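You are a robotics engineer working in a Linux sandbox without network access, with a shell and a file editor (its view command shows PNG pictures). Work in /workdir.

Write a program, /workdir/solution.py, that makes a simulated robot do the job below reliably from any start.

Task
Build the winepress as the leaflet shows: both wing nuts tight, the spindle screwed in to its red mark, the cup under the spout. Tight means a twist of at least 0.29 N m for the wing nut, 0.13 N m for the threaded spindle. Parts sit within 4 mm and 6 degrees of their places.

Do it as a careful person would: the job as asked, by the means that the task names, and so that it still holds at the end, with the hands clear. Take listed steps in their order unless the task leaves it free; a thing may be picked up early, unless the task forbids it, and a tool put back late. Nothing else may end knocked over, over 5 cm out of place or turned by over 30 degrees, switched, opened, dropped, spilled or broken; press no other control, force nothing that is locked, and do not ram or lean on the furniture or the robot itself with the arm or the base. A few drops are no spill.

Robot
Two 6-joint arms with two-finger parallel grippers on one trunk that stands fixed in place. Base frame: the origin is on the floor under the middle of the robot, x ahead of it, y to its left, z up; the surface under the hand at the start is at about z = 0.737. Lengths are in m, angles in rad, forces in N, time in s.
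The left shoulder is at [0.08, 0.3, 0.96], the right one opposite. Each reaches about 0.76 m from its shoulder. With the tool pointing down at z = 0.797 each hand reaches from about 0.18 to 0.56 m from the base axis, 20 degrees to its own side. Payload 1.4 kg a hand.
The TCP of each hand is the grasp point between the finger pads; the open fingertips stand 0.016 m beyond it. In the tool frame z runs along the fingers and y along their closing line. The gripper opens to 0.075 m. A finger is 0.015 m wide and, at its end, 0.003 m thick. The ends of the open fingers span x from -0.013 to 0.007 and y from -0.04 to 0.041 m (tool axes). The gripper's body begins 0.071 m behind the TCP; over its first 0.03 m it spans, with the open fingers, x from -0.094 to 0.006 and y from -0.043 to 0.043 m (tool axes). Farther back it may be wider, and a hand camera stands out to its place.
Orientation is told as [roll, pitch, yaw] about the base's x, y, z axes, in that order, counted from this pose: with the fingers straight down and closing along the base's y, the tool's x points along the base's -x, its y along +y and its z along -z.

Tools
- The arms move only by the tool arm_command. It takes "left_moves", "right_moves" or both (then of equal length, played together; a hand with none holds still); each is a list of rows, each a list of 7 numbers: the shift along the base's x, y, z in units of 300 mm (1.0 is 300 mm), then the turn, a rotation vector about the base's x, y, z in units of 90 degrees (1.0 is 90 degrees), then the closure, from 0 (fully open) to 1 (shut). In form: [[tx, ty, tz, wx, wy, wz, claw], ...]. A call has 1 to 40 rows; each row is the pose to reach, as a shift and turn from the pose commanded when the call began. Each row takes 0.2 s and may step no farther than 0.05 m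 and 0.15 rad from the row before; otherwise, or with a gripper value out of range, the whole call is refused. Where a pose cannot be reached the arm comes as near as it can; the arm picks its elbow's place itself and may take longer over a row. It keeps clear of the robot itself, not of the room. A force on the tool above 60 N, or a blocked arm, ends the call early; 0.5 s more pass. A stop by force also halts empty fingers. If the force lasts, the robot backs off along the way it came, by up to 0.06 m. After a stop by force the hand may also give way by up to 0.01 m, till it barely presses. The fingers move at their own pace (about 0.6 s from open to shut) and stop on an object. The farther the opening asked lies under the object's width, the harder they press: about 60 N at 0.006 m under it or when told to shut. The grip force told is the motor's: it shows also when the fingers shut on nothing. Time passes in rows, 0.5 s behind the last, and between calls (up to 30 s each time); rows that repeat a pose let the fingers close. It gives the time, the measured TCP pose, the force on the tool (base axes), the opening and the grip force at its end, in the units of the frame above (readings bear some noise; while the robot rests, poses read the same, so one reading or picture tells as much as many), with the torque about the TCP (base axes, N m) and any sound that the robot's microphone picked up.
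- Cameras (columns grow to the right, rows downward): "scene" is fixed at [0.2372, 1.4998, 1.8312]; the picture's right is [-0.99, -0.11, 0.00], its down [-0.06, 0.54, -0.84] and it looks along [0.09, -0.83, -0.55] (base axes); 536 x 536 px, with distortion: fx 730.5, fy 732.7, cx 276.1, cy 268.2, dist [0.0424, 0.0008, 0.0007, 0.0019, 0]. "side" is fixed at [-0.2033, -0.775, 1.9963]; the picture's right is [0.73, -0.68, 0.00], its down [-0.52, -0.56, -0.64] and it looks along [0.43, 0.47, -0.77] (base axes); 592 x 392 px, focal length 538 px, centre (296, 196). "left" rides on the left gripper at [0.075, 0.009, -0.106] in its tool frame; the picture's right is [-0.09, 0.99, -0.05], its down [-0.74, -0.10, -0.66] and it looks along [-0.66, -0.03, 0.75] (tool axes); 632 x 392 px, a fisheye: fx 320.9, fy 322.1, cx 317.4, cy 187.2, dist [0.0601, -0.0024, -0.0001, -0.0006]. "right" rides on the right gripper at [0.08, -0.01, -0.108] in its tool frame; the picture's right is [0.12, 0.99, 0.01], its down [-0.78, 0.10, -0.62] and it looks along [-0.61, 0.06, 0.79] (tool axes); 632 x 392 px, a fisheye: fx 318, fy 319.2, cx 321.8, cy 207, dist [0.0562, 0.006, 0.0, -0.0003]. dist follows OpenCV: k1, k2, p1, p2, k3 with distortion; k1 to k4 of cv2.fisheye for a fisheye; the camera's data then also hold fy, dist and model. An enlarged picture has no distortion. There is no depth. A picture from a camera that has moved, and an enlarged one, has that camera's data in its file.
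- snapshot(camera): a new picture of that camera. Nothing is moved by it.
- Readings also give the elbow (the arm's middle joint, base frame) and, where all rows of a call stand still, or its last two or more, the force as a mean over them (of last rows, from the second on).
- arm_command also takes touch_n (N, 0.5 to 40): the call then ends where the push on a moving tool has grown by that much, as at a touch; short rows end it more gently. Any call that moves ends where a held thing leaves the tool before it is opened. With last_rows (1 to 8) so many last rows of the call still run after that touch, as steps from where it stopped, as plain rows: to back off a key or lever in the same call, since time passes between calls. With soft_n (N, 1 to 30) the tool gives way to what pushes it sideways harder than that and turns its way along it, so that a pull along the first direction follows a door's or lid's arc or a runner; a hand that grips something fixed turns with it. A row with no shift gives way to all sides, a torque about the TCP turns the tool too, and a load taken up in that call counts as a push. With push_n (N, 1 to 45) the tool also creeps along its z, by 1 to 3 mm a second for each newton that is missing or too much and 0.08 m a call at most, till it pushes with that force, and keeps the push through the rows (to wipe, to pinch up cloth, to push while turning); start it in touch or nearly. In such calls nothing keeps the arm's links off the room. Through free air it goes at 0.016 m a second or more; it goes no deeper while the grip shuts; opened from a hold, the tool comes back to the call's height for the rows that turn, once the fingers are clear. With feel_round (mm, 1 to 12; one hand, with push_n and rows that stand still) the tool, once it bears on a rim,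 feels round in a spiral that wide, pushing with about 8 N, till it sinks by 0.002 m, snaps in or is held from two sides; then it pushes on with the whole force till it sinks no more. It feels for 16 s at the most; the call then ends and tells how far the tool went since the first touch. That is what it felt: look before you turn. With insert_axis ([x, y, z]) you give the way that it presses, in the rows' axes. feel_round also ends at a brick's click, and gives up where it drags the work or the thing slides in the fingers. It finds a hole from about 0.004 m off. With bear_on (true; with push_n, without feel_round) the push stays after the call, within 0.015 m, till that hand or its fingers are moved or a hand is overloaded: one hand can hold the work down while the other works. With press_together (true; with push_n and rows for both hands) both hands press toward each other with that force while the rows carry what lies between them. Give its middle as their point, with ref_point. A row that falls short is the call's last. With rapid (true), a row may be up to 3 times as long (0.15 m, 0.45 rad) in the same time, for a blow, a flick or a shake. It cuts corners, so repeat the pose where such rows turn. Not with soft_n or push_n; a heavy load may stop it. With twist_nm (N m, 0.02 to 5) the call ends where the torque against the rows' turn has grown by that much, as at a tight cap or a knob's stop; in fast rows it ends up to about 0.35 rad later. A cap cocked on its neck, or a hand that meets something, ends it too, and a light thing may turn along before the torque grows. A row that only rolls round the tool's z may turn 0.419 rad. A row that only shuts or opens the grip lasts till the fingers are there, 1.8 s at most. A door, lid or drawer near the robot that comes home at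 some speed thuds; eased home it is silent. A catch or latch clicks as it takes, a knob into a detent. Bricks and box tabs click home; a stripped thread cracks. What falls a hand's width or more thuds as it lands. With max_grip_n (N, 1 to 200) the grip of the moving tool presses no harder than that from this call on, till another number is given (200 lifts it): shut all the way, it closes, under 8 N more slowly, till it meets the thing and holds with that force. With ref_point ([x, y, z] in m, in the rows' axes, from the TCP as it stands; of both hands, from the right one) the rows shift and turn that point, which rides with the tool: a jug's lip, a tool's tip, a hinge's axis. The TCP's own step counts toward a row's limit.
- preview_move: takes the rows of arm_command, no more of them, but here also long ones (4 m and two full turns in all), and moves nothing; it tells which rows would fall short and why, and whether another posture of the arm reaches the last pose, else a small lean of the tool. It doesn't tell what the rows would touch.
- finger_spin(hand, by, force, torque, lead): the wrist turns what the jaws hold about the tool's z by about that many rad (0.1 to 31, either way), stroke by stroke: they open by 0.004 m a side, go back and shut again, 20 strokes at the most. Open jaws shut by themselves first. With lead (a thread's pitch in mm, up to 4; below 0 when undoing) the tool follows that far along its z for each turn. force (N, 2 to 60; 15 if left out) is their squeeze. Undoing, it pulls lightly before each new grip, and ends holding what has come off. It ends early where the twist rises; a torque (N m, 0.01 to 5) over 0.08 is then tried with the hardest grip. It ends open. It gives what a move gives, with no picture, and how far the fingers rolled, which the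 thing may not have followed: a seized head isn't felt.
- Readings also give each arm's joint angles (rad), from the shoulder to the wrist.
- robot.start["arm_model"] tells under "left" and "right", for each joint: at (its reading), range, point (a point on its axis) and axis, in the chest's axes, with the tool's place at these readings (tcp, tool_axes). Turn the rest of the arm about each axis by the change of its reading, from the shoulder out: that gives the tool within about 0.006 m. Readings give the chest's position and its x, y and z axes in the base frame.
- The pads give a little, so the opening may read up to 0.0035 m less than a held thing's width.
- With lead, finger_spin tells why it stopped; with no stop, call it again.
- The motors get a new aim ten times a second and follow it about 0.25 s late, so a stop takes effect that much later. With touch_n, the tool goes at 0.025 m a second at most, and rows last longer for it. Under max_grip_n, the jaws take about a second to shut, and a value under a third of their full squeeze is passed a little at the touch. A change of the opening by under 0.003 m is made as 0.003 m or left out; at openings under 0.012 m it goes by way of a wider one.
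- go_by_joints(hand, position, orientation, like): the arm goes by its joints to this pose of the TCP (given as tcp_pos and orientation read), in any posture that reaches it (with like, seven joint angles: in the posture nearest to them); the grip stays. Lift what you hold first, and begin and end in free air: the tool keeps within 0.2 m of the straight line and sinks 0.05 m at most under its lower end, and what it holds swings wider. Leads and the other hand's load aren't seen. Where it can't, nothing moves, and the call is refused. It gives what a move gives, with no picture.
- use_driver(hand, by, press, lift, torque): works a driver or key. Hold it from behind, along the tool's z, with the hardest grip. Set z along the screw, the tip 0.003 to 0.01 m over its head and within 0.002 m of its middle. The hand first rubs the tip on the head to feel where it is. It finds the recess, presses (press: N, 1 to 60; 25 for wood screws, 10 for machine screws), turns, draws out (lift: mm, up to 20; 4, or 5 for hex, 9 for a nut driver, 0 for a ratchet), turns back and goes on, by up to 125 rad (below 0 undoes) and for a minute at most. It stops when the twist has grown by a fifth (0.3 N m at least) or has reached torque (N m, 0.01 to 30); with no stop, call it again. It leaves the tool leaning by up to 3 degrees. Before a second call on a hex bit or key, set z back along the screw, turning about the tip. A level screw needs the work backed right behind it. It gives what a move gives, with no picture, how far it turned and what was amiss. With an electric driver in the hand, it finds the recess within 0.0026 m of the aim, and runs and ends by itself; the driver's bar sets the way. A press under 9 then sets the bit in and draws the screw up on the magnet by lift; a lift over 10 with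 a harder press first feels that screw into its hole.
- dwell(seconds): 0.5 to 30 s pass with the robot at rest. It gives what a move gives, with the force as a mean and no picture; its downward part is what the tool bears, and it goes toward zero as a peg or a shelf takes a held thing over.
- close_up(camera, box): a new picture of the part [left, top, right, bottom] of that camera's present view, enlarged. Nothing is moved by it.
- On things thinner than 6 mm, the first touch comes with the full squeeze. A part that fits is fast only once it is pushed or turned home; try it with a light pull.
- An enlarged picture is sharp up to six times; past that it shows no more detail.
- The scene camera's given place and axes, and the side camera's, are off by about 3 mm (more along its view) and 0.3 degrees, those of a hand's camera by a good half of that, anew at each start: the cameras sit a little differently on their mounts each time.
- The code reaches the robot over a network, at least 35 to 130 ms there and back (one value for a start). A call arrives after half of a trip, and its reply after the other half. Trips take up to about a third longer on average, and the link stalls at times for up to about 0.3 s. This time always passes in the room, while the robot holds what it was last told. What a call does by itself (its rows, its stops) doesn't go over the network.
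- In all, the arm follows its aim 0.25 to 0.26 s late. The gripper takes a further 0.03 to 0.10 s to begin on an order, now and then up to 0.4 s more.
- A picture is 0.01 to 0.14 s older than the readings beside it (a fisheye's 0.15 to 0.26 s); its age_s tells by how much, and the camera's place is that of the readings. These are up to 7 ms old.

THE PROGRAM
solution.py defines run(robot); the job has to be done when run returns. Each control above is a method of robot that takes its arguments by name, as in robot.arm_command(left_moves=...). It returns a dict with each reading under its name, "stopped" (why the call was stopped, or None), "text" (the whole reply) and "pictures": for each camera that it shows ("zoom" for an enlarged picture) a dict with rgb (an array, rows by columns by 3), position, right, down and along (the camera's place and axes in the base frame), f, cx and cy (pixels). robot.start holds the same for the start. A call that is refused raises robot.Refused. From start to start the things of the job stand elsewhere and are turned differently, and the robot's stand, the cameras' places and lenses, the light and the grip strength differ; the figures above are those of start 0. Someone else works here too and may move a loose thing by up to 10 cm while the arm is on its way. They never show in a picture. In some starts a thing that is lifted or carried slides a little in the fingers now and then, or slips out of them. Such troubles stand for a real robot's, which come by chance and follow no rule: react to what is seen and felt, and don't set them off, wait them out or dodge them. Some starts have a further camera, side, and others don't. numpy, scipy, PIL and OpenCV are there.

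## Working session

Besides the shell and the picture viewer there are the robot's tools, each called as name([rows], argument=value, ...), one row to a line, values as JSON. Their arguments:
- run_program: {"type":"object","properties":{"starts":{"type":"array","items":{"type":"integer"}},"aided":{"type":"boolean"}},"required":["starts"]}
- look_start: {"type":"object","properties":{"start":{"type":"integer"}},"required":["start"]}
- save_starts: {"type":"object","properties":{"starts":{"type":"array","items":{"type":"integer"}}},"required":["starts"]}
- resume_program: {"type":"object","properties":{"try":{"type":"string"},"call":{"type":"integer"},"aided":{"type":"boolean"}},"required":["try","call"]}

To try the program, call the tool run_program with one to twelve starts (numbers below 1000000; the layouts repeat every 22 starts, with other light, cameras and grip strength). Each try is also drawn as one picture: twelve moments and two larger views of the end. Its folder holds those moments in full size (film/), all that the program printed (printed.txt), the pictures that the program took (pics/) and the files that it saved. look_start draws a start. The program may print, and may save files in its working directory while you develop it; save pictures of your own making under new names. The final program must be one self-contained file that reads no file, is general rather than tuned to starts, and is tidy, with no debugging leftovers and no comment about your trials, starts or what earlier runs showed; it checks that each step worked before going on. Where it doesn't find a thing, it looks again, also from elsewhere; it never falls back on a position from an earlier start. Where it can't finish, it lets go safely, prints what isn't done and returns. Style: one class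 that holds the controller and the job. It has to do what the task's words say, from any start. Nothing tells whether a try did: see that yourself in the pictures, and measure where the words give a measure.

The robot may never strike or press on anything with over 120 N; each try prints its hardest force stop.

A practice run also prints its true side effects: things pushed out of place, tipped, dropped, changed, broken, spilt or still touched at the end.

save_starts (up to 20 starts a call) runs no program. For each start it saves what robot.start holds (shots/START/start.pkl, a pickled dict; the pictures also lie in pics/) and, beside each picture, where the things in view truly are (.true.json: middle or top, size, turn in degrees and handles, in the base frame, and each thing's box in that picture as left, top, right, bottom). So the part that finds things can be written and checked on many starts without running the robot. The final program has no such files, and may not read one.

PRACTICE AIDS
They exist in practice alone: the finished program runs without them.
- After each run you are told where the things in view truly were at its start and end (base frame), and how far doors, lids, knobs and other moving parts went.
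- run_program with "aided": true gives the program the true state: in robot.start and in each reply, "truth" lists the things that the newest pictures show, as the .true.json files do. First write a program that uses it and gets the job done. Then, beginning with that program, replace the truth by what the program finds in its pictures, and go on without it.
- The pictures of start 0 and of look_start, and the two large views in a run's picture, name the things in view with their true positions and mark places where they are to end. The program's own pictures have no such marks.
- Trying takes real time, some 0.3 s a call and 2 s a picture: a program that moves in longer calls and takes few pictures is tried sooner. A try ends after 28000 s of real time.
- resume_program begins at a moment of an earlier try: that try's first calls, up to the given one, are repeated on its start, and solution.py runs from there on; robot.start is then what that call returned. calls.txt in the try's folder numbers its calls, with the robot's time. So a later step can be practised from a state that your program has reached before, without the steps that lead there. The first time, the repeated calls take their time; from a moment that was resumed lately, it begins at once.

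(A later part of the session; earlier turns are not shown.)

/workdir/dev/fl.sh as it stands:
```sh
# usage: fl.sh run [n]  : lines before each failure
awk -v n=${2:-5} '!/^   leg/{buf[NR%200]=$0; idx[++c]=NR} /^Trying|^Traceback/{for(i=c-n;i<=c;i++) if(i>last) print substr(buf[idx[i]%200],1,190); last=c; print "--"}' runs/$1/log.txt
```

```bash
cd /workdir
bash dev/fl.sh 051_start53 7 | cut -c1-200 | head -60; echo; bash dev/fl.sh 051_start54 3 | cut -c1-200 | head -20;  grep -v "^   leg" runs/051_start54/log.txt | awk '/^## set stave 9/{p=1} /^## set stave 10/{p=0} p' | grep -E "plan|closed" | cut -c1-200
```

```text
  look738 r[0.0 0.0 0.0|0.0 0.0 0.0] wing[0.1 0.0 -0.4|0.7 -0.3 0.3] 68/68
wing nut 1.14 0 [0.543, -0.274, 0.739]; plan wing nut 1.4 right 90 72 0; -;
  look750 r[1.2 1.3 -0.6|-0.3 0.3 0.2] wing[0.0 -0.1 0.6|0.0 2.2 0.3] 59/60
  look752 r[-0.5 0.0 -0.4|-0.1 -0.1 -0.1] wing[-0.2 0.3 -1.6|0.0 -1.2 -0.2] 58/59
closed 41.7 43.6 [-0.4 -0.7 -5.6|0.1 -0.2 -0.4]
  look757 r[0.0 0.0 0.0|0.0 0.0 0.0] wing[-1.2 3.3 0.0|9.5 -0.5 3.3] 71/71
in hand [2.6 -0.5 -4.9|-2.9 -9.7 -2.0]
Trying to tighten the left wing nut: the wing nut sits askew in the fingers.
--
69 67 65 64 65 63 52 53 71 61 58 56 63 61 53 block 1.52 0 [0.42, -0.423, 0.75]; wing nut 1.37 0 [0.382, -0.104, 0.739]; wing nut 1.23 0.71 [0.545, -0.27, 0.739]; spindle 1.14 0.49 [0.372, -0
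wing nut 1.13 0 [0.546, -0.271, 0.739]; plan wing nut 2.2 right 90 72 0; -;
  look799 r[1.4 0.8 -0.3|-0.2 0.3 0.0] wing[-0.9 0.0 -0.1|0.0 2.0 0.3] 59/61
  look801 r[-0.3 -0.6 -0.4|0.1 -0.0 -0.3] wing[0.0 0.3 -2.1|0.0 -0.6 -0.1] 60/61
closed 42.1 43.6 [-1.8 1.4 -6.3|-0.3 -0.7 0.3]
  look808 r[0.0 0.0 0.0|0.0 0.0 0.0] wing[-0.2 2.9 0.0|9.9 0.1 3.0] 68/68
in hand [2.0 -0.8 -5.3|-2.8 -10.2 -0.5]
Trying to tighten the left wing nut: the wing nut sits askew in the fingers.
--
70 66 59 58 66 61 61 59 68 62 60 56 61 60 58 block 1.57 0 [0.42, -0.422, 0.75]; wing nut 1.38 0 [0.382, -0.104, 0.739]; wing nut 1.23 0.64 [0.517, -0.257, 0.739]; spindle 1.16 0.31 [0.372, -
wing nut 1.25 0 [0.517, -0.258, 0.739]; plan wing nut 3.3 right 90 80 0; -;
  look850 r[1.2 0.9 -1.4|-0.3 0.4 0.1] wing[0.3 -0.3 0.7|0.0 -0.6 -0.3] 66/68
  look852 r[-1.7 -0.0 -1.2|-0.1 -0.0 0.2] wing[-0.4 0.2 -0.3|0.0 0.6 0.3] 69/65
closed 42.5 43.6 [-3.9 -2.3 -3.8|0.2 -1.4 -0.4]
  look857 r[0.0 0.0 0.0|0.0 0.0 0.0] wing[-1.7 1.9 -0.7|7.5 -0.1 -1.2] 65/65
in hand [-0.3 0.1 -3.1|1.2 -8.5 -0.1]
Trying to tighten the left wing nut: the wing nut sits askew in the fingers.
--
  look946 r[-0.7 1.3 0.7|-0.3 -0.1 -0.2] wing[-0.1 0.1 -0.0|-0.7 0.0 -0.7] 54/59
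line up [2.2 -0.9 -0.2|0.6 0.1 0.3]
  look952 r[1.4 0.5 0.7|-0.0 0.2 0.0] wing[-0.3 1.4 -0.2|4.8 1.0 -0.8] 53/59
line up [0.6 0.2 4.5|-4.2 -1.4 0.8]
  look958 r[0.5 -2.4 -0.6|0.2 -0.1 -0.2] wing[0.0 -0.0 1.0|1.6 0.2 0.0] 50/57
line up [0.0 0.2 9.0|-1.5 -0.9 -0.0]
  [960 stopped in row 5 (right hand): the held thing left the tool; =m]
Trying to tighten the left wing nut: the wing nut slipped out of the fingers.
--
seek [0.4 0.5 -5.1|0.1 -0.7 0.5] [-0.7 -0.4 -1.8]
  look1695 r[-0.5 0.5 0.1|-0.2 -0.1 -0.2] spin[-0.1 0.1 0.3|-0.1 0.1 0.3] 63/62
seat [-0.8 -0.2 -2.5|0.0 -0.1 0.0]
  look1699 r[-2.4 2.1 -3.9|-0.5 -0.2 0.2] spin[-0.9 1.5 -0.2|1.1 0.7 0.0] 53/42
thread -93 5.1 [ 1.8 -9.8 -7.5]
  look1704 r[2.2 3.1 2.2|-0.8 0.2 -0.1] spin[0.9 1.2 -0.2|1.7 -0.6 0.6] 47/44
line up [0.4 0.2 14.1|-0.1 0.2 0.2]
Trying to screw in the spindle: the right hand meets something.
--

in hand [-0.0 0.0 0.1|-0.3 -0.9 -0.5]
  [419 stopped in row 4 (left hand): the held thing left the tool; =m]
travel: the stave slipped out of the fingers
Trying to set stave 7: the stave slipped out of the fingers.
--
stave 1.4 0.84 [0.541, 0.271, 0.758]; plan stave -; 21.8 left 250 32 0;
closed 9.0 39.6 [3.1 -0.1 -8.5|0.1 0.8 -0.0]
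stave 1.51 0 [0.589, 0.346, 0.739]; plan stave -; 21.7 left 250 40 0;
closed 9.0 39.6 [-1.3 -1.2 -8.8|0.3 0.2 -0.0]
stave 1.58 0 [0.582, 0.374, 0.74]; plan stave -; 21.6 left 290 40 0;
closed 9.0 39.6 [-1.8 1.0 -9.1|0.1 0.1 -0.1]
stave 1.62 0 [0.593, 0.361, 0.74]; plan stave -; 21.7 left 290 40 0;
closed 9.0 39.6 [-1.1 0.4 -8.7|-0.1 0.2 0.1]
stave 1.59 0 [0.603, 0.371, 0.74]; plan stave -; 21.6 left 290 40 0;
closed 9.0 39.6 [-2.6 0.9 -8.6|0.1 -0.5 -0.3]
stave 1.5 0 [0.621, 0.355, 0.739]; plan stave -; 21.6 left 290 40 0;
closed 9.0 39.6 [-2.5 0.4 -8.8|-0.1 -0.2 -0.1]
stave 1.52 0 [0.624, 0.347, 0.74]; plan stave -; 21.6 left 250 40 0;
closed 9.0 39.6 [-0.8 -0.4 -8.6|-0.0 0.3 0.1]
stave 1.48 0 [0.617, 0.361, 0.74]; plan stave -; 21.7 left 290 40 0;
closed 9.0 39.6 [-0.8 -0.1 -7.9|-0.1 0.1 0.2]
stave 1.57 0 [0.612, 0.322, 0.74]; plan stave -; 21.7 left 250 40 0;
closed 9.0 39.6 [-2.7 -0.5 -8.1|0.0 0.2 0.1]
stave 1.53 0 [0.598, 0.35, 0.74]; plan stave -; 21.6 left 290 40 0;
closed 9.0 39.6 [-0.2 0.9 -10.5|-0.0 0.8 0.6]
stave 1.56 0 [0.611, 0.337, 0.74]; plan stave -; 5.8 left 290 40 0;
closed 9.0 39.6 [-0.2 0.6 -8.6|-0.2 0.4 -0.1]
stave 1.64 0 [0.393, -0.082, 0.74]; plan stave -; 4.7 right 0 70 0;
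closed 8.7 9.9 [0.1 0.1 -0.3|0.4 0.0 0.0]
stave 1.56 0 [0.427, 0.088, 0.764]; plan stave 2.1 right 0 53 0; -;
closed 9.0 9.9 [-0.7 0.4 0.3|-0.1 -0.1 -0.3]
```

```bash
cd /workdir; cat src/45_grips.py src/75_placing.py
```

```text
# ---------------------------------------------------------------- ways to hold the parts (millimetres and degrees)

@dataclasses.dataclass(eq=False)
class Grip:
    """A point of a part that lies between the pads, and the direction of the fingers."""
    at: tuple
    azimuth: float
    tilt: float
    width: float
    depth: float = 8  # of the point, from the fingers' ends
    spare: float = 8  # room on each side while the jaws are open
    cost: float = 0
    sink: float = 0  # so much deeper the fingers go where there is room
    above: float = 0  # so far above its seat the part is let go
    rough: np.ndarray = None  # for a grip in which the part may turn: the level frame in which the direction counts

    def tool(self, scale):
        """The hand's pose in the part's frame."""
        frame = pose(np.array(self.at) * scale, self.rough)
        return frame @ tool_pose((0, 0, 0), self.azimuth * DEG, self.tilt * DEG) @ pose((self.depth - 16) * MM * UP)

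    def opening(self, scale, spare=None):
        return min(self.width * scale + 2 * (spare or self.spare) * MM, FULL_OPENING)


def wall_grips(radius, width, angles, lowest, tilts):
    """Grips across a round wall; the fingers reach down to the lowest height."""
    return [Grip((radius * math.cos(angle * DEG), radius * math.sin(angle * DEG),
                  lowest + 8 * math.cos(tilt * DEG) + 6 * abs(math.sin(tilt * DEG))), angle + way, tilt, width, above=1.5)
            for angle in angles for way in (90, -90) for tilt in tilts]


TILTS = (-30, -15, 0, 15, 25, 32, 38, 43, 48, 53, 58, 64, 70, 76)
GRIPS = {
    "foot ring": wall_grips(57.4, 22.3, range(36, 145, 18), 3.5, TILTS),
    "top ring": wall_grips(57.4, 22.1, [0], 3.5, TILTS),
    "stave": [Grip((0, 0, 65), azimuth, tilt, width, 11, 6, cost) for tilt in TILTS
              for azimuth, width, cost in ((0, 10, 0.0), (90, 26, 0.1))]
             + [Grip((-7, 0, 66), 0, tilt, 10, 7, 6, 0.4) for tilt in TILTS[6:]]
             + [Grip((-9, 0, 66), 0, tilt, 10, 5, 6, 0.5) for tilt in (70, 76, 80)]
             + [Grip((0, 0, 73), 90, tilt, 26, 6, 6, 1.2, above=8) for tilt in TILTS[4:]]
             + [Grip((0, 0, 65), 90, tilt, 26, 0, 6, 0.7, sink=7) for tilt in range(54, 100, 8)],
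    "plate": [Grip((0, 0, 49), 0, tilt, 25.8, above=1.5) for tilt in TILTS]
             + [Grip((0, 0, 52), 0, tilt, 25.8, 6, cost=0.06 * above, above=above) for tilt in TILTS[5:11] for above in (6, 10, 14)],
    "beam": [Grip((0, 0, 15.5 + 5 * math.cos(tilt * DEG) + 6 * abs(math.sin(tilt * DEG))), azimuth, tilt, 26.6, 5)
             for azimuth in range(0, 180, 15) for tilt in TILTS],
    "wing nut": [Grip((0, 0, 16.4), 90, tilt, 41.6, 0, sink=7) for tilt in (-25, 0, 25, *range(40, 150, 8))],
    "spindle": [Grip((0, 0, 45), 90, tilt, 11.7, 3, sink=7) for tilt in range(54, 140, 8)],
    "cup": [Grip((0, 0, 26), 0, tilt, 50.5, 12, above=1.5) for tilt in TILTS]
           + [Grip((0, y, 37), 0, tilt, 3, 3, cost=0.6, above=1.5) for y in (23.8, -23.8) for tilt in TILTS[5:12]],
}

# For moving a part about the table: a point of it, its width there, and the azimuths in which the fingers meet it squarely.
ROUGH = {"wing nut": [((0, 0, 14.5), 41.6, (90, 270)), ((14, 0, 12), 26, (0, 180)), ((-14, 0, 12), 26, (0, 180))],
         "spindle": [((0, 0, 62), 24, (90, 270)), ((20, 0, HANDLE_Z), 20, (0, 180)), ((-20, 0, HANDLE_Z), 20, (0, 180))],
         "stave": [((0, 0, 37.5), 40, (70, 110, 250, 290))]}


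def rough_grips(part):
    """Grips from all sides on a part as it lies now."""
    level = (inv(part.pose) @ turn(z=heading(np.cross(UP, part.pose[:3, 2]) + 0.3 * part.pose[:3, 0])))[:3, :3]
    return [Grip(at, azimuth + skew, tilt, width, 0, cost=0.4 + abs(skew) / 20, sink=8, rough=level)
            for at, width, azimuths in ROUGH.get(part.name, []) for azimuth in azimuths
            for skew in (0, -22, 22) for tilt in (0, 18, 32, 40, 46)]


# In how many turns about its axis a part is alike.
TURNS = {"top ring": 24, "plate": 24, "cup": 24}
# These parts are not centred by their seats; they are let go within so many millimetres of the middle.
LOOSE_FITS = {"foot ring": 1.8, "top ring": 1.8, "plate": 2.7, "cup": 1.8}
FIRST_TURN = 70 * DEG  # by this much a thread has taken


@dataclasses.dataclass
class Thread:
    """How a part is screwed home: its pitch (mm), the twists (N m) that it needs and that it gets, and the holds on it.

    A hold is a height on the part and its width there; the holds take turns every quarter of the way round."""
    pitch: float
    needed: float
    twist: float
    holds: list
    tilts: tuple  # of the fingers, at which they clear the rest of the part

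    def opening(self, scale):
        """Of the jaws, while they go back round the part."""
        return min(self.holds[-1][1] * scale + 0.028, FULL_OPENING)


THREADS = {"wing nut": Thread(1.25, 0.29, 0.46, [(11.5, 16), (16, 41.6)], (70, 78, 62, 54)),
           "spindle": Thread(3.0, 0.13, 0.24, [(40, 11.7)], (86, 92, 82))}
    # ------------------------------------------------------------ putting parts in place

    def watch(self, arm, points, tools):
        """Places the other arm's camera to see the points with this hand at its first pose, and clear of all of them."""
        other, middle, best = self.other(arm), np.mean(points, 0), (-math.inf, None)
        working, *swept = [arm.balls(arm.solve(tool), arm.opening) for tool in [*tools, arm.hand.pose]]
        own = unit((tools[0] @ arm.mount)[:3, 3] - middle)
        poses = [other.hand.pose] + [other.stance(middle, -other.side * azimuth * DEG, dip * DEG, far)
                                     for azimuth in range(0, 121, 15) for dip in range(6, 55, 12) for far in (0.32, 0.38, 0.45)]
        for hand in poses:
            camera, strain = hand @ other.mount, self.strain(other, [hand], other.opening)
            local, rays = carry(inv(camera), points), unit(points - camera[:3, 3])
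            if strain < math.inf:
                scene = [thing for thing in self.things if thing is not arm.held] + [Body("hand", other.hand.shape, hand)]
                seen = cast(scene, camera[:3, 3], rays)[0] > norm(local, axis=1) - 0.012
                seen &= other.camera.inside(other.camera.lens(local), 15)
                seen &= np.all(norm(np.cross(rays[:, None], working[:, :3] - camera[:3, 3]), axis=-1) > working[:, 3], 1)
                joints = other.solve(hand)
                apart = min(other.apart(np.vstack([working, *swept]), joints) - 0.09,
                            self.gaps(other.balls(joints, other.opening)).min(), 0.03)
                score = (3 * seen.mean() + norm(np.cross(own, rays[0])) - 0.3 * strain + 60 * apart
                         - 2 * norm(local[0]) + 0.5 * (hand is poses[0]))
                best = max(best, (score, hand), key=lambda entry: entry[0])
        if best[1] is not poses[0]:
            self.travel(other, best[1])
            self.get_bearings(other)

    def inspect(self, arm, doubts, reach=0.004, sure=0.42):
        """Fits a part at the press, and what else is in doubt, to enlarged views from both hands; tells how well."""
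        part = next(iter(doubts))
        views = [self.shoot(each, part.middle - 0.01 * UP, part.radius + 0.025) for each in (arm, self.other(arm))]
        marks = [thing for thing in self.fitted("foot ring") + self.fitted("beam") + [self.press] if thing not in doubts]
        return self.look(views, doubts, marks, reach, sure)

    def line_up(self, arm, gate, onward):
        """Brings the held part, by sight, to just above a frame on its path; tells whether it got near."""
        part, base = arm.held, gate.parent
        within = 0.7 * MM + 0.005 * part.radius
        for attempt in range(6):
            doubts = {part: self.in_hand(arm, 0.25 if attempt else 0.6)}
            if base is not self.press:
                doubts[base] = level_spread(base, 0.5, 0.3, 0.05)
            if self.inspect(arm, doubts, 0.003 if attempt else 0.006) < 0.25:
                raise Failed(f"the {part.name} is not seen in the hand")
            goal = shifted(gate.pose, 0.003 * UP)
            error = offset(part.pose, goal)
            self.note("line up", tw(error))
            tools = [self.hand_for(arm, frame) for frame in (goal, shifted(onward.pose, 0.004 * UP))]
            if norm(error[3:]) > 0.5 or not all(self.feasible(arm, tool, 0.0055) for tool in tools):
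                raise Failed(f"the {part.name} has turned in the fingers")
            miss = math.hypot(*error[:2], 0.4 * error[2], 0.5 * part.radius * norm(error[3:]))
            if miss < within * (1 + 0.15 * attempt):
                break
            if error[2] > 0.003 and norm(error[:2]) > 0.002:  # too low to go sideways
                self.settle(arm, shifted(arm.hand.pose, error[2] * UP), 2 * MM, 2)
            self.settle(arm, tools[0], 0.8 * within)
        return miss < 0.005

    def seek(self, arm, gate):
        """Lowers the held part past a frame at which it may catch, feeling about if it does; tells whether it passed."""
        part = arm.held
        aim = self.hand_for(arm, shifted(gate.pose, -0.0065 * UP))
        self.slide(arm, aim, 0.0015)
        for attempt in range(7):
            if attempt % 2 or 0.004 < gate.at[2] - part.at[2] < 0.0052:
                self.inspect(arm, {part: self.in_hand(arm, 0.4)})
            error = part.at - gate.at
            self.note("seek", tw(offset(gate.pose, part.pose)), arm.force)
            if error[2] < -0.004 or norm(error[:2]) > 0.0035:
                return error[2] < -0.004
            aim = shifted(aim, -0.6 * error * [1, 1, 0] - 0.0005 * UP)
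            self.wiggle(arm, aim, 2 * attempt)
        return False

    def misplacement(self, part, seat):
        """The shift and turn from a seat to a part, less the turns that do not matter."""
        yaw = heading((inv(seat.pose) @ part.pose)[:3, 0])
        return offset(seat.pose, part.pose @ turn(z=wrap(yaw, PI) * (part.name in ("foot ring", "beam")) - yaw))

    def sits(self, part, seat, aside=3.2, above=2.5):
        """Whether a part is at its seat, or at most so many millimetres beside and above it."""
        error = self.misplacement(part, seat)
        self.note("seat", tw(error)) if norm(error[:3]) < 0.03 else None
        return norm(error[:2]) < aside * MM and -0.01 < error[2] < above * MM and norm(error[3:]) < 5.5 * DEG

    def nearly_at(self, part, frame, within):
        """Whether a part is so near to a frame of its path that it can go there straight."""
        error = self.misplacement(part, frame)
        return norm(error[:2]) + part.radius * norm(error[3:]) < within and abs(error[2]) < within / 3

    def lower(self, arm, path):
        """Takes the held part from above its path down to its seat at the path's end."""
        part, seat, above = arm.held, path[-1], arm.grip.above
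        loose, threaded = part.name in LOOSE_FITS, part.name in THREADS
        # A part that fits loosely is lined up once more and set down lightly, for a push would make it skid.
        heights = max(above - 1, 1.2) - np.array([1, 0]) if loose else [above - 4]
        path = path[:-1] + [Body("gate", None, shifted(seat.local, z * MM * UP), seat.parent) for z in heights]
        above = FOOT_HEIGHT - 2 if part.name == "plate" else above + (2.6 if loose or threaded else 4.5)
        for attempt in range(6):
            for gate, onward in zip(path, path[1:]):
                drop = gate.at[2] - onward.at[2]
                if not self.line_up(arm, gate, onward) or drop > 0.004 and not self.seek(arm, gate):
                    break
                short = 0.0 if onward is path[-1] else 0.003 + 0.05 * drop
                tool = self.hand_for(arm, shifted(onward.pose, short * UP))
                self.slide(arm, tool, 0.003 + 0.04 * drop)
            else:
                self.settle(arm, tool, 1.3 * MM, 2 * loose)
                self.inspect(arm, {part: self.in_hand(arm, 0.4)})
                aside = LOOSE_FITS[part.name] + 0.3 * attempt if loose else 5
                if self.sits(part, seat, aside, above) and (not threaded or self.start_thread(arm, seat)):
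                    return
            path = path[path.index(gate):]
            self.slide(arm, self.hand_for(arm, shifted(gate.pose, (0.005 if drop > 0 else 0.003) * UP)), 0.003)
        raise Failed(f"the {part.name} does not go into its place")

    def put(self, arm, path):
        """Puts the held part into the press along a path of frames, lets go and sees that it sits."""
        part, seat, threaded = arm.held, path[-1], arm.held.name in THREADS
        afar = not self.nearly_at(part, path[0], 0.036)
        start = self.hand_for(arm, shifted(path[0].pose, 0.014 * UP)) if afar else arm.hand.pose
        end = self.hand_for(arm, shifted(seat.pose, arm.grip.above * MM * UP))
        tools = [start, end, swung(end, seat.at, -FIRST_TURN * threaded)]
        if afar:
            if not all(self.feasible(arm, tool) for tool in tools):
                raise Failed(f"the {part.name} sits askew in the fingers")
            self.travel(arm, start)
        skin, droop = part.skin(path[0].pose), arm.droop
        self.watch(arm, np.r_[[path[0].at], skin[::len(skin) // 12 + 1]], tools)
        try:
            self.lower(arm, path)
        except Failed:
            arm.droop = droop
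            self.play(arm, [arm.joints] * 2)
            if not arm.held:
                self.back_off(arm)
                raise
            # A plate that is through the top ring stays, for it would take the ring along on its way out.
            if part.name != "plate" or part.at[2] > self.fitted("top ring")[0].at[2] - 0.01:
                self.slide(arm, start, 0.006)
                raise
        if threaded:
            part.attach(self.press)
            self.release(arm, 15)
        else:
            self.release(arm, 8 if part.name == "cup" else 4)
            part.local = shifted(part.pose, (seat.at - part.at) * UP)
            if self.inspect(arm, {part: spread(2, 2)}, 0.006) < 0.3 or not self.sits(part, seat):
                raise Failed(f"the {part.name} does not sit in its place")

    def retake(self, part, path):
        """Takes hold of a loosely fitting part that stands nearly on its path; returns the move and the rest of the path."""
        rest = next((path[k:] for k in reversed(range(len(path))) if self.nearly_at(part, path[k], 0.023)), [])
        if not rest or part.name not in LOOSE_FITS or any(arm.held for arm in self.arms):
            return None
        part.parent, part.local = None, nudged(rest[0].pose, self.misplacement(part, rest[0]))
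        ways = self.ways_to_hold(part, [part.pose, rest[-1].pose], True)
        move = min([Move(strain, *way, part, part.pose @ spin, spin) for way, (strain, spin) in ways.items()], default=None)
        if move:
            self.pick(move, 0.003)
        return move and (move, rest)
```

```bash
cd /workdir; for r in runs/049_* runs/05[01]_*; do grep -v "^   leg" $r/log.txt | awk -v r=${r: -2} '/plan wing nut/{sub(/.*plan wing nut/,""); p=$0} /^plan|plan (stave|spindle|cup|beam|plate|top|foot)/{if($0!~/wing/)p=""} /^in hand/&&p!=""{print r,p,$0; p=""}'; done | cut -c1-120; cat src/80_screwing.py
```

```text
29  2.4 left 90 96 0; -; in hand [1.6 -2.8 -3.6|-10.0 -1.4 -0.0]
29  -; 2.9 right 0 18 0; in hand [0.5 -0.4 -6.5|-0.1 -0.1 0.3]
29  1.2 right 90 96 0; -; in hand [-0.4 2.8 -4.7|10.3 0.3 1.4]
30  -; 4.5 left 90 46 0; in hand [3.1 0.9 -3.7|-0.1 0.3 0.2]
30  1.5 left 90 88 0; -; in hand [-0.3 -2.7 -3.9|-9.2 -0.2 -2.4]
30  -; 3.5 right 90 18 0; in hand [1.5 0.5 -5.6|0.1 -0.0 0.3]
30  1.3 right 90 72 0; -; in hand [2.9 -0.6 -6.2|-2.5 -8.5 -2.9]
30  1.0 right 90 64 0; -; in hand [-1.2 0.5 -4.1|1.8 -2.1 0.4]
32  1.4 left 90 80 0; -; in hand [-0.4 -1.9 -1.9|-4.9 -7.4 -0.3]
32  -; 2.3 right 90 120 0; in hand [0.4 -0.2 -4.8|0.3 1.1 0.2]
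32  1.3 right 90 96 0; -; in hand [0.2 -2.7 -5.0|-9.3 0.2 -1.6]
39  2.9 right 90 80 0; -; in hand [-0.4 -0.2 -1.6|0.3 -7.2 -0.5]
39  -; 3.5 right 0 0 0; in hand [-0.3 0.1 -6.6|-0.0 -0.5 -0.0]
39  4.1 right 90 80 0; 3.1 right 90 0 0; in hand [-2.0 -0.0 -5.6|0.2 -0.7 -0.3]
39  1.3 right 90 72 0; -; in hand [2.9 -0.1 -5.0|0.6 -8.0 3.0]
32  1.4 left 90 80 0; -; in hand [1.0 -1.8 -1.9|-4.1 -6.0 0.7]
32  1.1 left 90 64 0; -; in hand [-3.2 0.0 -4.2|-0.8 -2.0 0.4]
32  1.1 left 90 72 0; -; in hand [-0.7 -0.0 -5.4|-1.0 -15.3 -2.6]
32  1.2 left 90 88 0; -; in hand [-3.0 -0.4 -4.5|-1.0 -7.7 -1.1]
32  1.9 left 90 64 0; -; in hand [-4.1 0.0 -5.6|0.2 -4.8 -0.2]
41  -; 2.9 right 90 128 0; in hand [2.3 -0.2 -3.1|-0.8 -0.2 1.5]
41  -; 2.6 right 90 112 0; in hand [0.9 0.2 -3.0|1.1 -0.0 0.6]
41  1.5 right 90 64 0; -; in hand [-2.0 -0.1 -2.7|-1.4 -5.3 0.0]
41  -; 3.4 left 90 112 0; in hand [0.5 0.1 -3.0|0.1 -0.3 -0.9]
41  3.2 right 90 96 0; -; in hand [-2.2 0.1 -1.7|0.8 -1.9 1.0]
53  -; 4.8 right 270 40 0; in hand [0.8 1.3 -4.8|-0.1 0.2 0.1]
53  -; 2.7 right 90 112 0; in hand [1.2 -0.1 -3.4|-0.0 -0.7 0.4]
53  1.4 right 90 72 0; -; in hand [2.6 -0.5 -4.9|-2.9 -9.7 -2.0]
53  2.2 right 90 72 0; -; in hand [2.0 -0.8 -5.3|-2.8 -10.2 -0.5]
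53  3.3 right 90 80 0; -; in hand [-0.3 0.1 -3.1|1.2 -8.5 -0.1]
53  4.7 right 90 80 0; 3.6 right 90 120 0; in hand [0.3 -0.3 -4.3|-1.2 0.3 -1.0]
53  3.0 right 90 64 0; -; in hand [-0.5 0.8 -4.3|2.3 -2.4 1.1]
53  -; 3.4 right 0 18 0; in hand [1.2 -0.8 -5.2|-0.2 -0.1 0.0]
53  -; 3.3 right 0 0 0; in hand [-0.6 0.3 -6.0|0.0 -0.1 -0.0]
53  2.1 right 90 88 0; -; in hand [-3.8 0.0 -2.5|0.1 -3.1 -0.8]
54  1.7 left 90 96 0; -; in hand [-0.9 0.1 -1.9|0.3 -0.6 -0.7]
54  -; 2.4 right 90 128 0; in hand [3.8 0.0 -6.1|0.3 1.6 0.3]
54  1.4 right 90 96 0; -; in hand [-0.0 -2.7 -4.9|-10.4 0.2 -2.6]
55  2.2 right 90 80 0; -; in hand [2.5 0.1 -4.7|1.4 -7.6 1.7]
55  -; 3.1 right 90 18 0; in hand [1.3 -0.2 -4.7|0.1 0.1 0.2]
55  1.2 right 90 80 0; -; in hand [1.3 -1.7 -3.7|-5.5 -6.6 -0.6]
56  2.2 right 90 64 0; -; in hand [-0.1 0.2 -2.7|-0.0 -6.3 0.7]
56  -; 3.3 right 180 0 0; in hand [-0.6 0.4 -6.2|-0.2 0.0 -0.0]
56  1.3 right 90 88 0; -; in hand [-0.1 -1.7 -4.0|-5.7 -6.3 -1.2]
58  -; 3.1 right 90 0 0; in hand [-0.3 0.1 -5.0|-0.2 -0.3 0.2]
58  1.4 right 90 64 0; -; in hand [-1.4 -0.4 -3.9|-0.9 -5.0 0.6]
60  2.8 right 90 80 0; -; in hand [1.2 -1.6 -4.2|-5.3 -7.8 0.1]
60  -; 3.2 right 90 0 0; in hand [-0.6 0.4 -5.5|0.0 -0.0 -0.0]
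60  -; 2.4 right 90 120 0; in hand [0.4 -0.3 -3.6|-0.1 -0.3 -0.4]
60  1.2 right 90 80 0; -; in hand [2.2 -1.8 -3.7|-5.0 -9.3 -1.9]
62  -; 2.4 right 90 104 0; in hand [1.7 -2.5 -4.5|-9.3 1.2 -2.0]
62  -; 2.3 right 90 112 0; in hand [0.2 0.1 -3.3|0.4 -0.4 0.7]
62  1.3 right 90 64 0; -; in hand [-1.3 1.3 -2.7|4.2 -3.8 -0.4]
62  -; 3.7 right 0 18 0; in hand [-0.5 -0.1 -4.5|0.1 -0.4 0.1]
62  1.2 right 90 72 0; -; in hand [2.7 2.3 -4.0|8.2 -9.7 2.1]
    # ------------------------------------------------------------ screwing

    def circle(self, arm, tool, axis, first, last, pace=0.1):
        """Swings a hand pose about the upright through a point, from one angle to another."""
        angles = np.linspace(first, last, int(abs(last - first) / pace) + 2)[1:]
        self.play(arm, [arm.solve(swung(tool, axis, angle)) for angle in angles])

    def start_thread(self, arm, seat):
        """Turns the held part under a light push; tells whether it then holds against a light pull, and else lifts it off."""
        part = arm.held
        tool = self.hand_for(arm, shifted(seat.pose, -0.003 * UP))
        end, highest = -FIRST_TURN, max(part.at[2], seat.at[2] + 0.001) + 0.0013
        while end > -2.0 and self.strain(arm, [swung(tool, seat.at, end - 0.1)], arm.opening, [part]) < 2:
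            end -= 0.1
        self.circle(arm, tool, seat.at, 0, end, 0.08)
        self.slide(arm, shifted(swung(tool, seat.at, end), 0.009 * UP), 0.002)
        self.inspect(arm, {part: self.in_hand(arm, 0.4)})
        self.note("thread", round(end / DEG), round((part.at[2] - seat.at[2]) / MM, 1), arm.force)
        if part.at[2] < highest and norm((part.at - seat.at)[:2]) < 0.004:
            self.slide(arm, swung(tool, seat.at, end), 0.002)
            return True
        tool = shifted(tool, 0.015 * UP)
        self.slide(arm, swung(tool, seat.at, end), 0.002)
        self.circle(arm, tool, seat.at, end, 0)
        return False

    def hold_on(self, part, height, azimuth, tilt):
        """The hand's pose with the fingers on both sides of an upright part's axis."""
        return tool_pose(part.point((0, 0, height)), azimuth, tilt * DEG) @ pose(-0.01 * UP)

    def sweep(self, part, seat):
        """The arm, the tilt and a wide span of azimuths in which a hand can go round the part, all its way down."""
        best, thread = (0.0,), THREADS[part.name]
        for arm, tilt in itertools.product(self.arms, thread.tilts):
            worth = 0.0
            for azimuth in heading(part.at - arm.base) + np.arange(-65, 66, 5) * DEG:
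                tool = self.hold_on(part, thread.holds[0][0], azimuth, tilt)
                strain = self.strain(arm, [tool, shifted(tool, seat.at - part.at)], thread.opening(self.scale), [part])
                first = first if worth else azimuth
                worth = worth + 1 - 0.2 * strain - 0.08 * thread.tilts.index(tilt) if strain < 2.5 else 0.0
                best = max(best, (worth, arm, tilt, first, azimuth), key=lambda entry: entry[0])
        if not best[0]:
            self.daring = min(self.daring + 0.1, 0.3)
            raise Failed(f"no room to turn the {part.name}")
        _, arm, tilt, low, high = best
        spare = max(0.0, high - low - 1.85) / 2
        return arm, tilt, low + spare, high - spare

    def stroke(self, arm, seat, tool, angle, stride, limit):
        """Turns the gripped part clockwise by the angle, at most a stride at a time, until a twist is felt; returns the last felt."""
        turned, twist = 0.0, 0.0
        self.twists = []  # dev
        while turned < angle and twist < limit and arm.grips:
            step = min(angle - turned, max(2 * DEG, stride * (1 - twist / limit)))
            self.circle(arm, tool, seat.at, -turned, -turned - step, 0.03 + 0.1 * step)
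            turned += step + 1e-9
            twist = (arm.torque + np.cross(arm.hand.at - seat.at, arm.force))[2]
            self.twists.append(round(100 * twist))  # dev
        return twist

    def regrip(self, arm, part, seat, tool, tilt, low, high):
        """Goes back round the part with open jaws and takes a new hold; returns the hand's pose and whether the hold is good."""
        holds, wings = THREADS[part.name].holds, heading(part.pose[:3, 0])
        quarters = math.floor((high + 0.1 - wings) / (PI / 2))
        azimuth = wings + quarters * PI / 2
        if len(holds) == 1 or azimuth < low + 0.3:
            quarters, azimuth = quarters + 1, high
        self.circle(arm, self.hold_on(part, holds[-1][0] + 2, 0, tilt), seat.at, heading(tool[:3, 2]), azimuth, 0.12)
        self.find_on_thread(arm, part)
        skew = wrap(heading(part.pose[:3, 0]) - wings, PI) * (len(holds) > 1)
        height, width = holds[quarters % len(holds)]
        if abs(skew) > 0.25:
            return self.hold_on(part, height, azimuth, tilt), False
        tool = self.hold_on(part, height, min(azimuth + skew, high + 0.1), tilt)
        self.settle(arm, tool, 2 * MM, 2)
        self.open(arm, width * self.scale - 0.012)
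        return tool, bool(arm.grips)

    def on_thread(self, part, top):
        """Whether a part stands upright in line with a thread, at most a little above its top."""
        error = self.misplacement(part, top)
        return norm(error[:2]) < 0.007 and -0.035 < error[2] < 0.001 and part.radius * norm(error[3:]) < 0.006

    def find_on_thread(self, arm, part):
        """Sees how far a part is screwed down and how it is turned."""
        if self.inspect(arm, {part: spread([0.05, 0.05, 0.8], [0.1, 0.1, 10])}, 0.006, 0.5) < 0.3:
            part.attach(None)
            raise Failed(f"the {part.name} is no longer seen on its thread")

    def tighten(self, part, seat):
        """Screws a part whose thread has taken down to its seat, stroke by stroke, and tightens it."""
        thread, idling, firm = THREADS[part.name], [0.03], 0
        part.attach(self.press)
        part.local = seat.local @ pose((part.at - seat.at) * UP) @ turn(z=heading(part.local[:3, 0]))
        arm, tilt, low, high = self.sweep(part, seat)
        self.note("sweep", arm.name, tilt, round(low / DEG), round(high / DEG))
        tools = [self.hold_on(part, thread.holds[-1][0] + 2, azimuth, tilt) for azimuth in np.linspace(high, low, 4)]
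        tool, wide = tools[-1], thread.opening(self.scale)
        self.set_jaws(arm, wide)
        self.watch(arm, part.skin(part.pose), tools + [tool @ pose(-0.03 * UP)])
        self.travel(arm, tool @ pose(-0.025 * UP))
        self.find_on_thread(arm, part)
        self.slide(arm, tool, 0.006)
        for _ in range(60):
            tool, good = self.regrip(arm, part, seat, tool, tilt, low, high)
            before = heading(arm.hand.pose[:3, 2])
            height, idle = part.at[2] - seat.at[2], np.median(idling)
            home = height < 0.002
            stride = 4 * DEG if firm else thread.twist / 0.04 * DEG if home else 1.0
            pushed = shifted(tool, -0.005 * (height > 0.0045) * UP)  # a thread that has barely taken could climb off
            twist = self.stroke(arm, seat, pushed, wrap(heading(tool[:3, 2]) - low) * good, stride, idle + thread.twist) - idle
            turned = wrap(heading(arm.hand.pose[:3, 2]) - before)
            self.note("stroke", round((part.at - seat.at)[2] / MM, 1), round(arm.opening / MM, 1), round(turned / DEG), *self.twists)
            tool = swung(tool, seat.at, turned)
            self.open(arm, wide)
            firm = firm + 1 if home and twist > 1.25 * thread.needed else firm * (turned > -0.6)
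            turned = min(0.0, turned + 0.3 * twist)  # the pads give
            part.local = part.local @ turn(z=turned) @ pose(turned / (2 * PI) * thread.pitch * MM * UP)
            if firm > 3 or firm > 1 and twist > thread.twist:
                self.slide(arm, shifted(tool @ pose(-0.03 * UP), 0.005 * UP), 0.008)
                self.tight.append(part)
                return
            idling += [idle + twist] * (good and not home)
        raise Failed(f"the {part.name} does not get tight")
```

```bash
cd /workdir; cat src/50_motion.py; grep -v "^   leg" runs/051_start53/log.txt | awk '/^## tighten the right/{p=1} p' | head -50 | cut -c1-160
```

```text
# ---------------------------------------------------------------- the controller and the job

class Failed(Exception):
    """A step did not come out as it should."""


class Undone(Failed):
    """What an earlier step did holds no longer."""


@dataclasses.dataclass
class Move:
    """An arm takes a part, standing at a start pose, by a grip; the end is its next pose, or its turn at its seat."""
    strain: float = math.inf
    arm: Arm = None
    grip: Grip = None
    part: Body = None
    start: np.ndarray = None
    end: np.ndarray = None
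    then: "Move" = None  # the other arm's move, if it takes the part over in the air

    def __lt__(self, other):
        return self.strain < other.strain


class Builder:
    """Finds the parts, moves the arms and builds the press."""

    REST = np.array([0.0, 0.0, 1.76, 1.38, 0.0, 0.0])  # high above the table, the camera looking down on it

    def __init__(self, robot):
        self.robot = robot
        self.arms = [Arm(name, robot.start) for name in ("left", "right")]
        self.press = Body("press", SHAPES["press"], pose((0.55, 0, 0.737)))
        self.table = Body("table", SHAPES["table"], parent=self.press)
        self.trunk = Body("trunk", SHAPES["trunk"], pose(robot.start["chest position"]))
        self.things, self.scale = [self.press], MM
        self.bounds = BENCH * MM  # of the table top, in the press's x and y
        self.surveys = 0
        self.misses = []  # names and places of parts that were not there at a closer look
        self.mishaps = collections.Counter()  # how often each arm has had a setback with each grip
        self.daring = 0.0  # by what share the margins of room and reach are cut, where no way was found with them
        self.tight = []  # the parts that are screwed home
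        self.random = np.random.default_rng(0)

    # ------------------------------------------------------------ moving

    def other(self, arm):
        return self.arms[arm is self.arms[0]]

    def play(self, arm, route):
        """Takes the arm through joint angles, a row each."""
        poses, stopped = arm.commands(route), ""
        while poses and not stopped:
            turns = [rotvec(command @ inv(arm.command)) for command in poses[:40]]
            count = next((k + 1 for k, vector in enumerate(turns) if norm(vector) > 2.7), len(turns))
            rows = [[*(command - arm.command)[:3, 3] / 0.3, *vector / (PI / 2), arm.claw]
                    for command, vector in zip(poses[:count], turns)]
            reply = self.robot.arm_command(**{arm.name + "_moves": np.array(rows).tolist()})
            for each in self.arms:
                each.update(reply)
            arm.command, poses = poses[count - 1], poses[count:]
            stopped = reply["text"] if reply["stopped"] or "out of reach" in reply["text"] else ""
        if stopped and reply["stopped"]:  # both arms are now commanded to where they are
            for each in self.arms:
                each.command, each.aim = each.read, each.joints
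        elif norm(arm.lag) < 0.006 and norm(arm.aim - arm.joints) < 0.12:
            stopped = ""
        elif stopped:
            arm.anchor()
        if arm.held and ("left the tool" in stopped or arm.grip.width > 5 and not arm.grips):
            lost, arm.held = arm.held, None
            lost.attach(None)  # it may be stuck here, or back where it lay
            self.things.append(Body(lost.name, lost.shape, arm.lay, scale=lost.scale))
            raise Failed(f"the {lost.name} slipped out of the fingers")
        if stopped and "left the tool" not in stopped:  # fingers that slide off a fixed part do no harm
            raise Failed(f"the {arm.name} arm was stopped on its way")

    def slide(self, arm, goal, step=0.012):
        """Moves the hand straight to a pose, by about the given step a row."""
        self.play(arm, map(arm.solve, line(arm.place(arm.aim), goal, step) + [goal]))

    def settle(self, arm, goal, within=1.0 * MM, tries=4):
        """Brings the hand, or what it holds, to a pose in free air as exactly as the joints allow."""
        point, lever = (np.eye(4), 0.02) if arm.held is None else (arm.held.local, 0.5 * arm.held.radius)
        droop = arm.droop
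        for _ in range(tries):
            error = offset(arm.hand.pose @ point, goal @ point)
            if math.hypot(norm(error[:3]), lever * norm(error[3:])) < within:
                break
            arm.trim(0.85 if norm(arm.lag) > 0.003 else 0.5)
            self.slide(arm, goal, 0.002 + 0.15 * norm(error[:3]))
            if norm(arm.force) > 22 and norm(arm.lag) > 0.003:
                arm.droop = droop
                raise Failed(f"the {arm.name} hand meets something")

    def open(self, arm, opening):
        arm.claw = claw_for(opening)
        self.play(arm, [arm.aim] * 2)

    # ------------------------------------------------------------ finding ways

    def gaps(self, balls, ignore=()):
        """How far each ball or point is from the things, the table, the trunk and the walls at the table's far and right ends."""
        points, radii = balls[..., :3].reshape(-1, 3), balls[..., 3:].sum(-1).ravel()
        over = carry(inv(self.press.pose), points)[:, :2]
        gaps = np.minimum(over[:, 1] - self.bounds[0, 1], (self.bounds[1] + [0, 0.1] - over).min(1)) + 0.02
        for body in self.things + [self.table, self.trunk]:
            if body not in ignore:
                gaps = np.minimum(gaps, body.distance(points, radii + 0.03))
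        return (gaps - radii).reshape(balls.shape[:-1])

    def clearance(self, arm, route):
        """For each set of joint angles: how near arm, hand and load come to anything else."""
        load = None if arm.held is None else arm.held.skin(arm.held.local)
        balls = np.array([arm.balls(joints, arm.opening, load) for joints in route])
        return np.minimum(self.gaps(balls, [arm.held]).min(1), self.other(arm).apart(balls) - 0.04).clip(None, 0.03)

    def strain(self, arm, tools, opening, ignore=()):
        """How awkward a series of hand poses is: infinite if one is out of reach or too near to something."""
        route, slack = [], 1.0
        for tool in tools:
            route.append(arm.solve(tool))
            slack = min(slack, arm.slack(route[-1]) + 0.1 * self.daring)
            if slack < 0.04:
                return math.inf
        balls = np.array([arm.balls(joints, opening) for joints in route])
        wanted = np.clip(0.15 * norm(balls[0, :, :3] - tools[0][:3, 3], axis=1), 0.004, 0.02)
        room = min(1.0, (self.gaps(balls, ignore) / wanted).min() + self.daring)
        return 0.1 / slack + 0.3 / room + 0.2 * (route[0][0] ** 2 + route[0][4] ** 2) if room > 0.25 else math.inf

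    def feasible(self, arm, tool, graze=0.0035):
        """Whether a hand that holds a part can just get to a pose."""
        joints = arm.solve(tool)
        return arm.slack(joints) > -0.04 and self.gaps(arm.balls(joints, arm.opening), [arm.held]).min() > -graze

    def escape(self, arm, joints):
        """Joint angles that lead in short steps from these into free air."""
        route, ways = [joints], unit(np.array([way for way in np.ndindex(3, 3, 3) if way != (1, 1, 1)]) - 1.0)
        room, count = self.clearance(arm, route)[0], 1
        ways = np.r_[ways, [-arm.forward(joints)[:3, 2]]]
        while room < 0.027 and count < 6 and len(route) < 20:
            tool = arm.forward(route[-1])
            lines = [[arm.inverse(shifted(tool, 0.014 * (k + 1) * way)) for k in range(count)] for way in ways]
            rooms = self.clearance(arm, np.vstack(lines)).reshape(-1, count)
            free = (rooms.min(1) > min(room, 0.006) - 0.001) & [arm.slack(steps[-1]) > 0 for steps in lines]
            gains = (rooms[:, -1] - room + 0.002 * ways[:, 2]) * free
            if gains.max() > 0.0003:
                route, room, count = route + lines[gains.argmax()], rooms[gains.argmax(), -1], 1
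            else:
                count += 2
        return route

    def route(self, arm, goal):
        """Joint angles, a row apart, that lead clear of everything to the goal's: as far as free air goes, and the rest."""
        out, back = self.escape(arm, arm.joints), self.escape(arm, goal)[::-1]
        ends = np.array([out[-1], back[0]])
        room = self.clearance(arm, ends) - 0.003
        above = np.c_[ends[:, 0], np.tile(self.REST[1:4], (2, 1)), ends[:, 4:]]
        for attempt in range(150):
            wild = min(1.0, attempt / 25)
            vias = ends + (above - ends) * self.random.uniform(0, wild, (2, 1))
            vias[:, 1] -= self.random.uniform(0, 0.8 * wild, 2)
            vias += self.random.normal(0, 0.003 * attempt, (2, 6))
            route = arm.paced([ends[0], *np.clip(vias, *arm.limits.T), ends[1]])
            places = np.array([arm.forward(joints)[:3, 3] for joints in route])
            needed = np.min([room[end] + 0.15 * norm(places - places[end], axis=1) for end in (0, -1)], 0)
            if np.all(self.clearance(arm, route) >= np.minimum(needed, 0.025 - 0.00008 * attempt)):
                return out[1:] + route[1:], back[1:]
        raise Failed(f"no free way for the {arm.name} arm")

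    def travel(self, arm, goal):
        """Takes the arm through free air to a pose, or to a set of joint angles; the other arm makes way if need be."""
        joints, other, load = goal if goal.ndim == 1 else arm.solve(goal), self.other(arm), arm.held
        if arm.slack(joints) < -0.1:
            raise Failed(f"a pose is out of the {arm.name} arm's reach")
        for attempt in range(3):
            if goal.ndim > 1 and not other.held and (attempt or other.apart(arm.balls(joints, arm.opening)) < 0.07):
                self.rest(other, 0.7)
            try:
                for leg in filter(None, self.route(arm, np.clip(joints, *arm.limits.T))):
                    self.play(arm, leg + leg[-1:] * 3)
                    self.note("   leg", arm.lag / MM)
                    if norm(arm.lag) > 0.035 and norm(arm.force) > 12:
                        raise Failed(f"the {arm.name} arm is caught")
                    arm.trim(0.85 if norm(arm.lag) > 0.007 else 0.5)
                return
            except Failed as trouble:
                self.note("travel:", trouble)
                if attempt == 2 or arm.held is not load:
                    raise

    def set_jaws(self, arm, opening):
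        """Takes the empty hand into free air and gives it an opening there."""
        self.play(arm, self.escape(arm, arm.joints)[1:])
        self.open(arm, opening)

    def rest(self, arm, swing=0.3):
        """Lifts the arm out of the way, swung outward by the given angle."""
        joints = self.REST + [arm.side * swing, 0, 0, 0, 0, 0]
        if norm(joints - arm.joints) > 0.1:
            self.travel(arm, joints)
## tighten the right wing nut real 3983: call 1639 t=2420.3
spindle 1.21 0.0 [0.372, -0.299, 0.74]; plan spindle -; 2.9 right 90 0 0;
  look1646 r[-0.4 0.9 -0.6|-0.3 -0.1 0.0] spin[0.4 -0.1 0.1|-0.1 -0.3 -0.0] 51/61 51/61 51/61
  look1648 r[0.2 -0.3 -0.1|0.0 0.0 0.1] spin[-0.1 -0.1 -0.2|-0.1 0.1 -0.0] 52/59 52/59 53/59
closed 11.3 25.2 [-0.5 -0.2 -7.6|-0.0 -0.0 0.2]
in hand [-0.4 -0.0 -7.4|-0.0 -0.0 0.0]
  look1655 r[-1.7 -1.0 0.0|0.2 -0.2 0.3] 64/64
spindle 1.33 0 [0.396, -0.267, 0.74]; plan spindle 1.2 right 90 70 0; -;
  look1667 r[1.2 1.1 0.7|-0.2 0.2 0.5] spin[0.7 -0.0 -0.2|0.0 -0.2 0.0] 57/66
  look1669 r[-0.9 -0.2 -0.3|0.0 -0.1 -0.4] spin[-0.2 -0.0 -0.6|0.1 -0.2 -0.0] 56/62
closed 11.3 12.3 [-2.6 -1.5 -3.3|0.3 -0.7 0.3]
  look1674 r[0.0 0.0 0.0|0.0 0.0 0.0] spin[-1.2 -0.2 0.7|0.5 0.3 0.0] 66/66
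in hand [-2.1 -0.3 -4.0|-0.1 -0.7 0.5]
  look1680 r[2.5 0.7 0.8|-0.4 0.2 -0.1] spin[-0.3 -0.7 0.1|-0.6 0.2 0.3] 61/65
line up [1.3 2.1 -8.4|1.3 -0.5 -0.5]
  look1686 r[1.8 0.1 0.4|-0.1 0.2 0.0] spin[0.2 0.1 -0.0|0.0 -0.3 0.1] 58/62
line up [0.4 -0.0 1.4|0.0 0.2 -0.2]
  look1689 r[-1.2 1.2 0.4|-0.3 -0.2 -0.1] spin[0.1 0.1 0.1|-0.1 -0.2 0.3] 62/63
seek [0.2 0.2 -3.3|0.2 -0.6 0.6] [ 0.7  0.5 -0.5]
  look1692 r[0.5 0.6 0.3|-0.1 0.1 0.0] spin[-0.0 -0.1 -0.0|-0.1 -0.1 0.3] 63/64
seek [0.4 0.5 -5.1|0.1 -0.7 0.5] [-0.7 -0.4 -1.8]
  look1695 r[-0.5 0.5 0.1|-0.2 -0.1 -0.2] spin[-0.1 0.1 0.3|-0.1 0.1 0.3] 63/62
seat [-0.8 -0.2 -2.5|0.0 -0.1 0.0]
  look1699 r[-2.4 2.1 -3.9|-0.5 -0.2 0.2] spin[-0.9 1.5 -0.2|1.1 0.7 0.0] 53/42
thread -93 5.1 [ 1.8 -9.8 -7.5]
  look1704 r[2.2 3.1 2.2|-0.8 0.2 -0.1] spin[0.9 1.2 -0.2|1.7 -0.6 0.6] 47/44
line up [0.4 0.2 14.1|-0.1 0.2 0.2]
Trying to screw in the spindle: the right hand meets something.
## FAIL: call 1707 t=2515.6
  look1712 r[0.7 0.6 -1.6|-0.1 0.2 0.1] spin[0.2 3.8 -3.2|3.4 0.0 0.0] 56/61
68 67 58 57 68 66 57 54 66 63 63 57 65 61 58 55 50 block 1.57 0 [0.42, -0.422, 0.75]; spindle 1.2 0.0 [0.545, -0.24, 0.74]; cup 1.36 0 [0.346, 0.04, 0.754];    
spindle 1.32 0 [0.545, -0.24, 0.74]; plan spindle 1.1 right 90 78 0; -;
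  look1750 r[0.3 0.3 -1.0|-0.1 0.1 0.1] spin[-0.2 -0.0 -0.4|0.0 0.1 0.0] 55/57
  look1752 r[-0.9 0.3 -1.0|-0.1 -0.0 0.1] spin[1.0 -0.0 -0.4|0.0 -0.6 0.0] 56/58
closed 11.3 12.3 [-0.1 1.6 -4.2|-0.4 -0.2 -0.1]
  look1758 r[0.0 0.0 0.0|0.0 0.0 0.0] spin[-2.2 0.6 -1.1|0.7 2.3 0.0] 57/57
in hand [1.5 -0.4 -3.9|-0.4 -0.9 2.1]
  look1765 r[2.5 1.9 0.6|-0.5 0.2 0.3] spin[0.7 -0.7 0.3|-0.8 -1.1 -0.2] 59/63
line up [3.1 0.5 -7.9|1.0 0.4 -0.6]
  look1771 r[1.3 0.2 0.6|-0.0 0.2 -0.1] spin[-0.1 0.0 -0.0|-0.0 -0.2 -0.0] 57/61
line up [0.3 -0.7 1.1|-0.0 0.5 -0.1]
seek [0.3 0.2 -7.4|-0.1 -0.1 -0.1] [ 0.4 -0.4 -0.2]
  look1775 r[-0.6 0.5 0.5|-0.2 -0.1 -0.3] spin[0.2 -0.3 0.0|-0.1 -0.4 0.0] 64/65
seat [-0.1 -0.1 -4.8|-0.2 -0.3 -0.0]
  look1779 r[3.9 0.6 3.3|-0.4 0.4 -0.9] spin[0.1 -0.3 -0.1|-0.2 0.1 -0.0] 72/67
thread -87 -5.8 [ 2.2 -0.1 -4.6]
sweep right 82 -19 87
  look1791 r[0.2 1.9 -1.1|-0.4 -0.1 -0.0] spin[-0.0 0.0 0.8|-0.2 -0.1 13.5] 65/58
  look1795 r[-2.1 -2.7 -1.6|0.9 0.1 -0.2] spin[-0.0 -0.0 0.3|-0.0 -0.0 0.3] 61/54
stroke 10.1 11.3 -104 1 5
```

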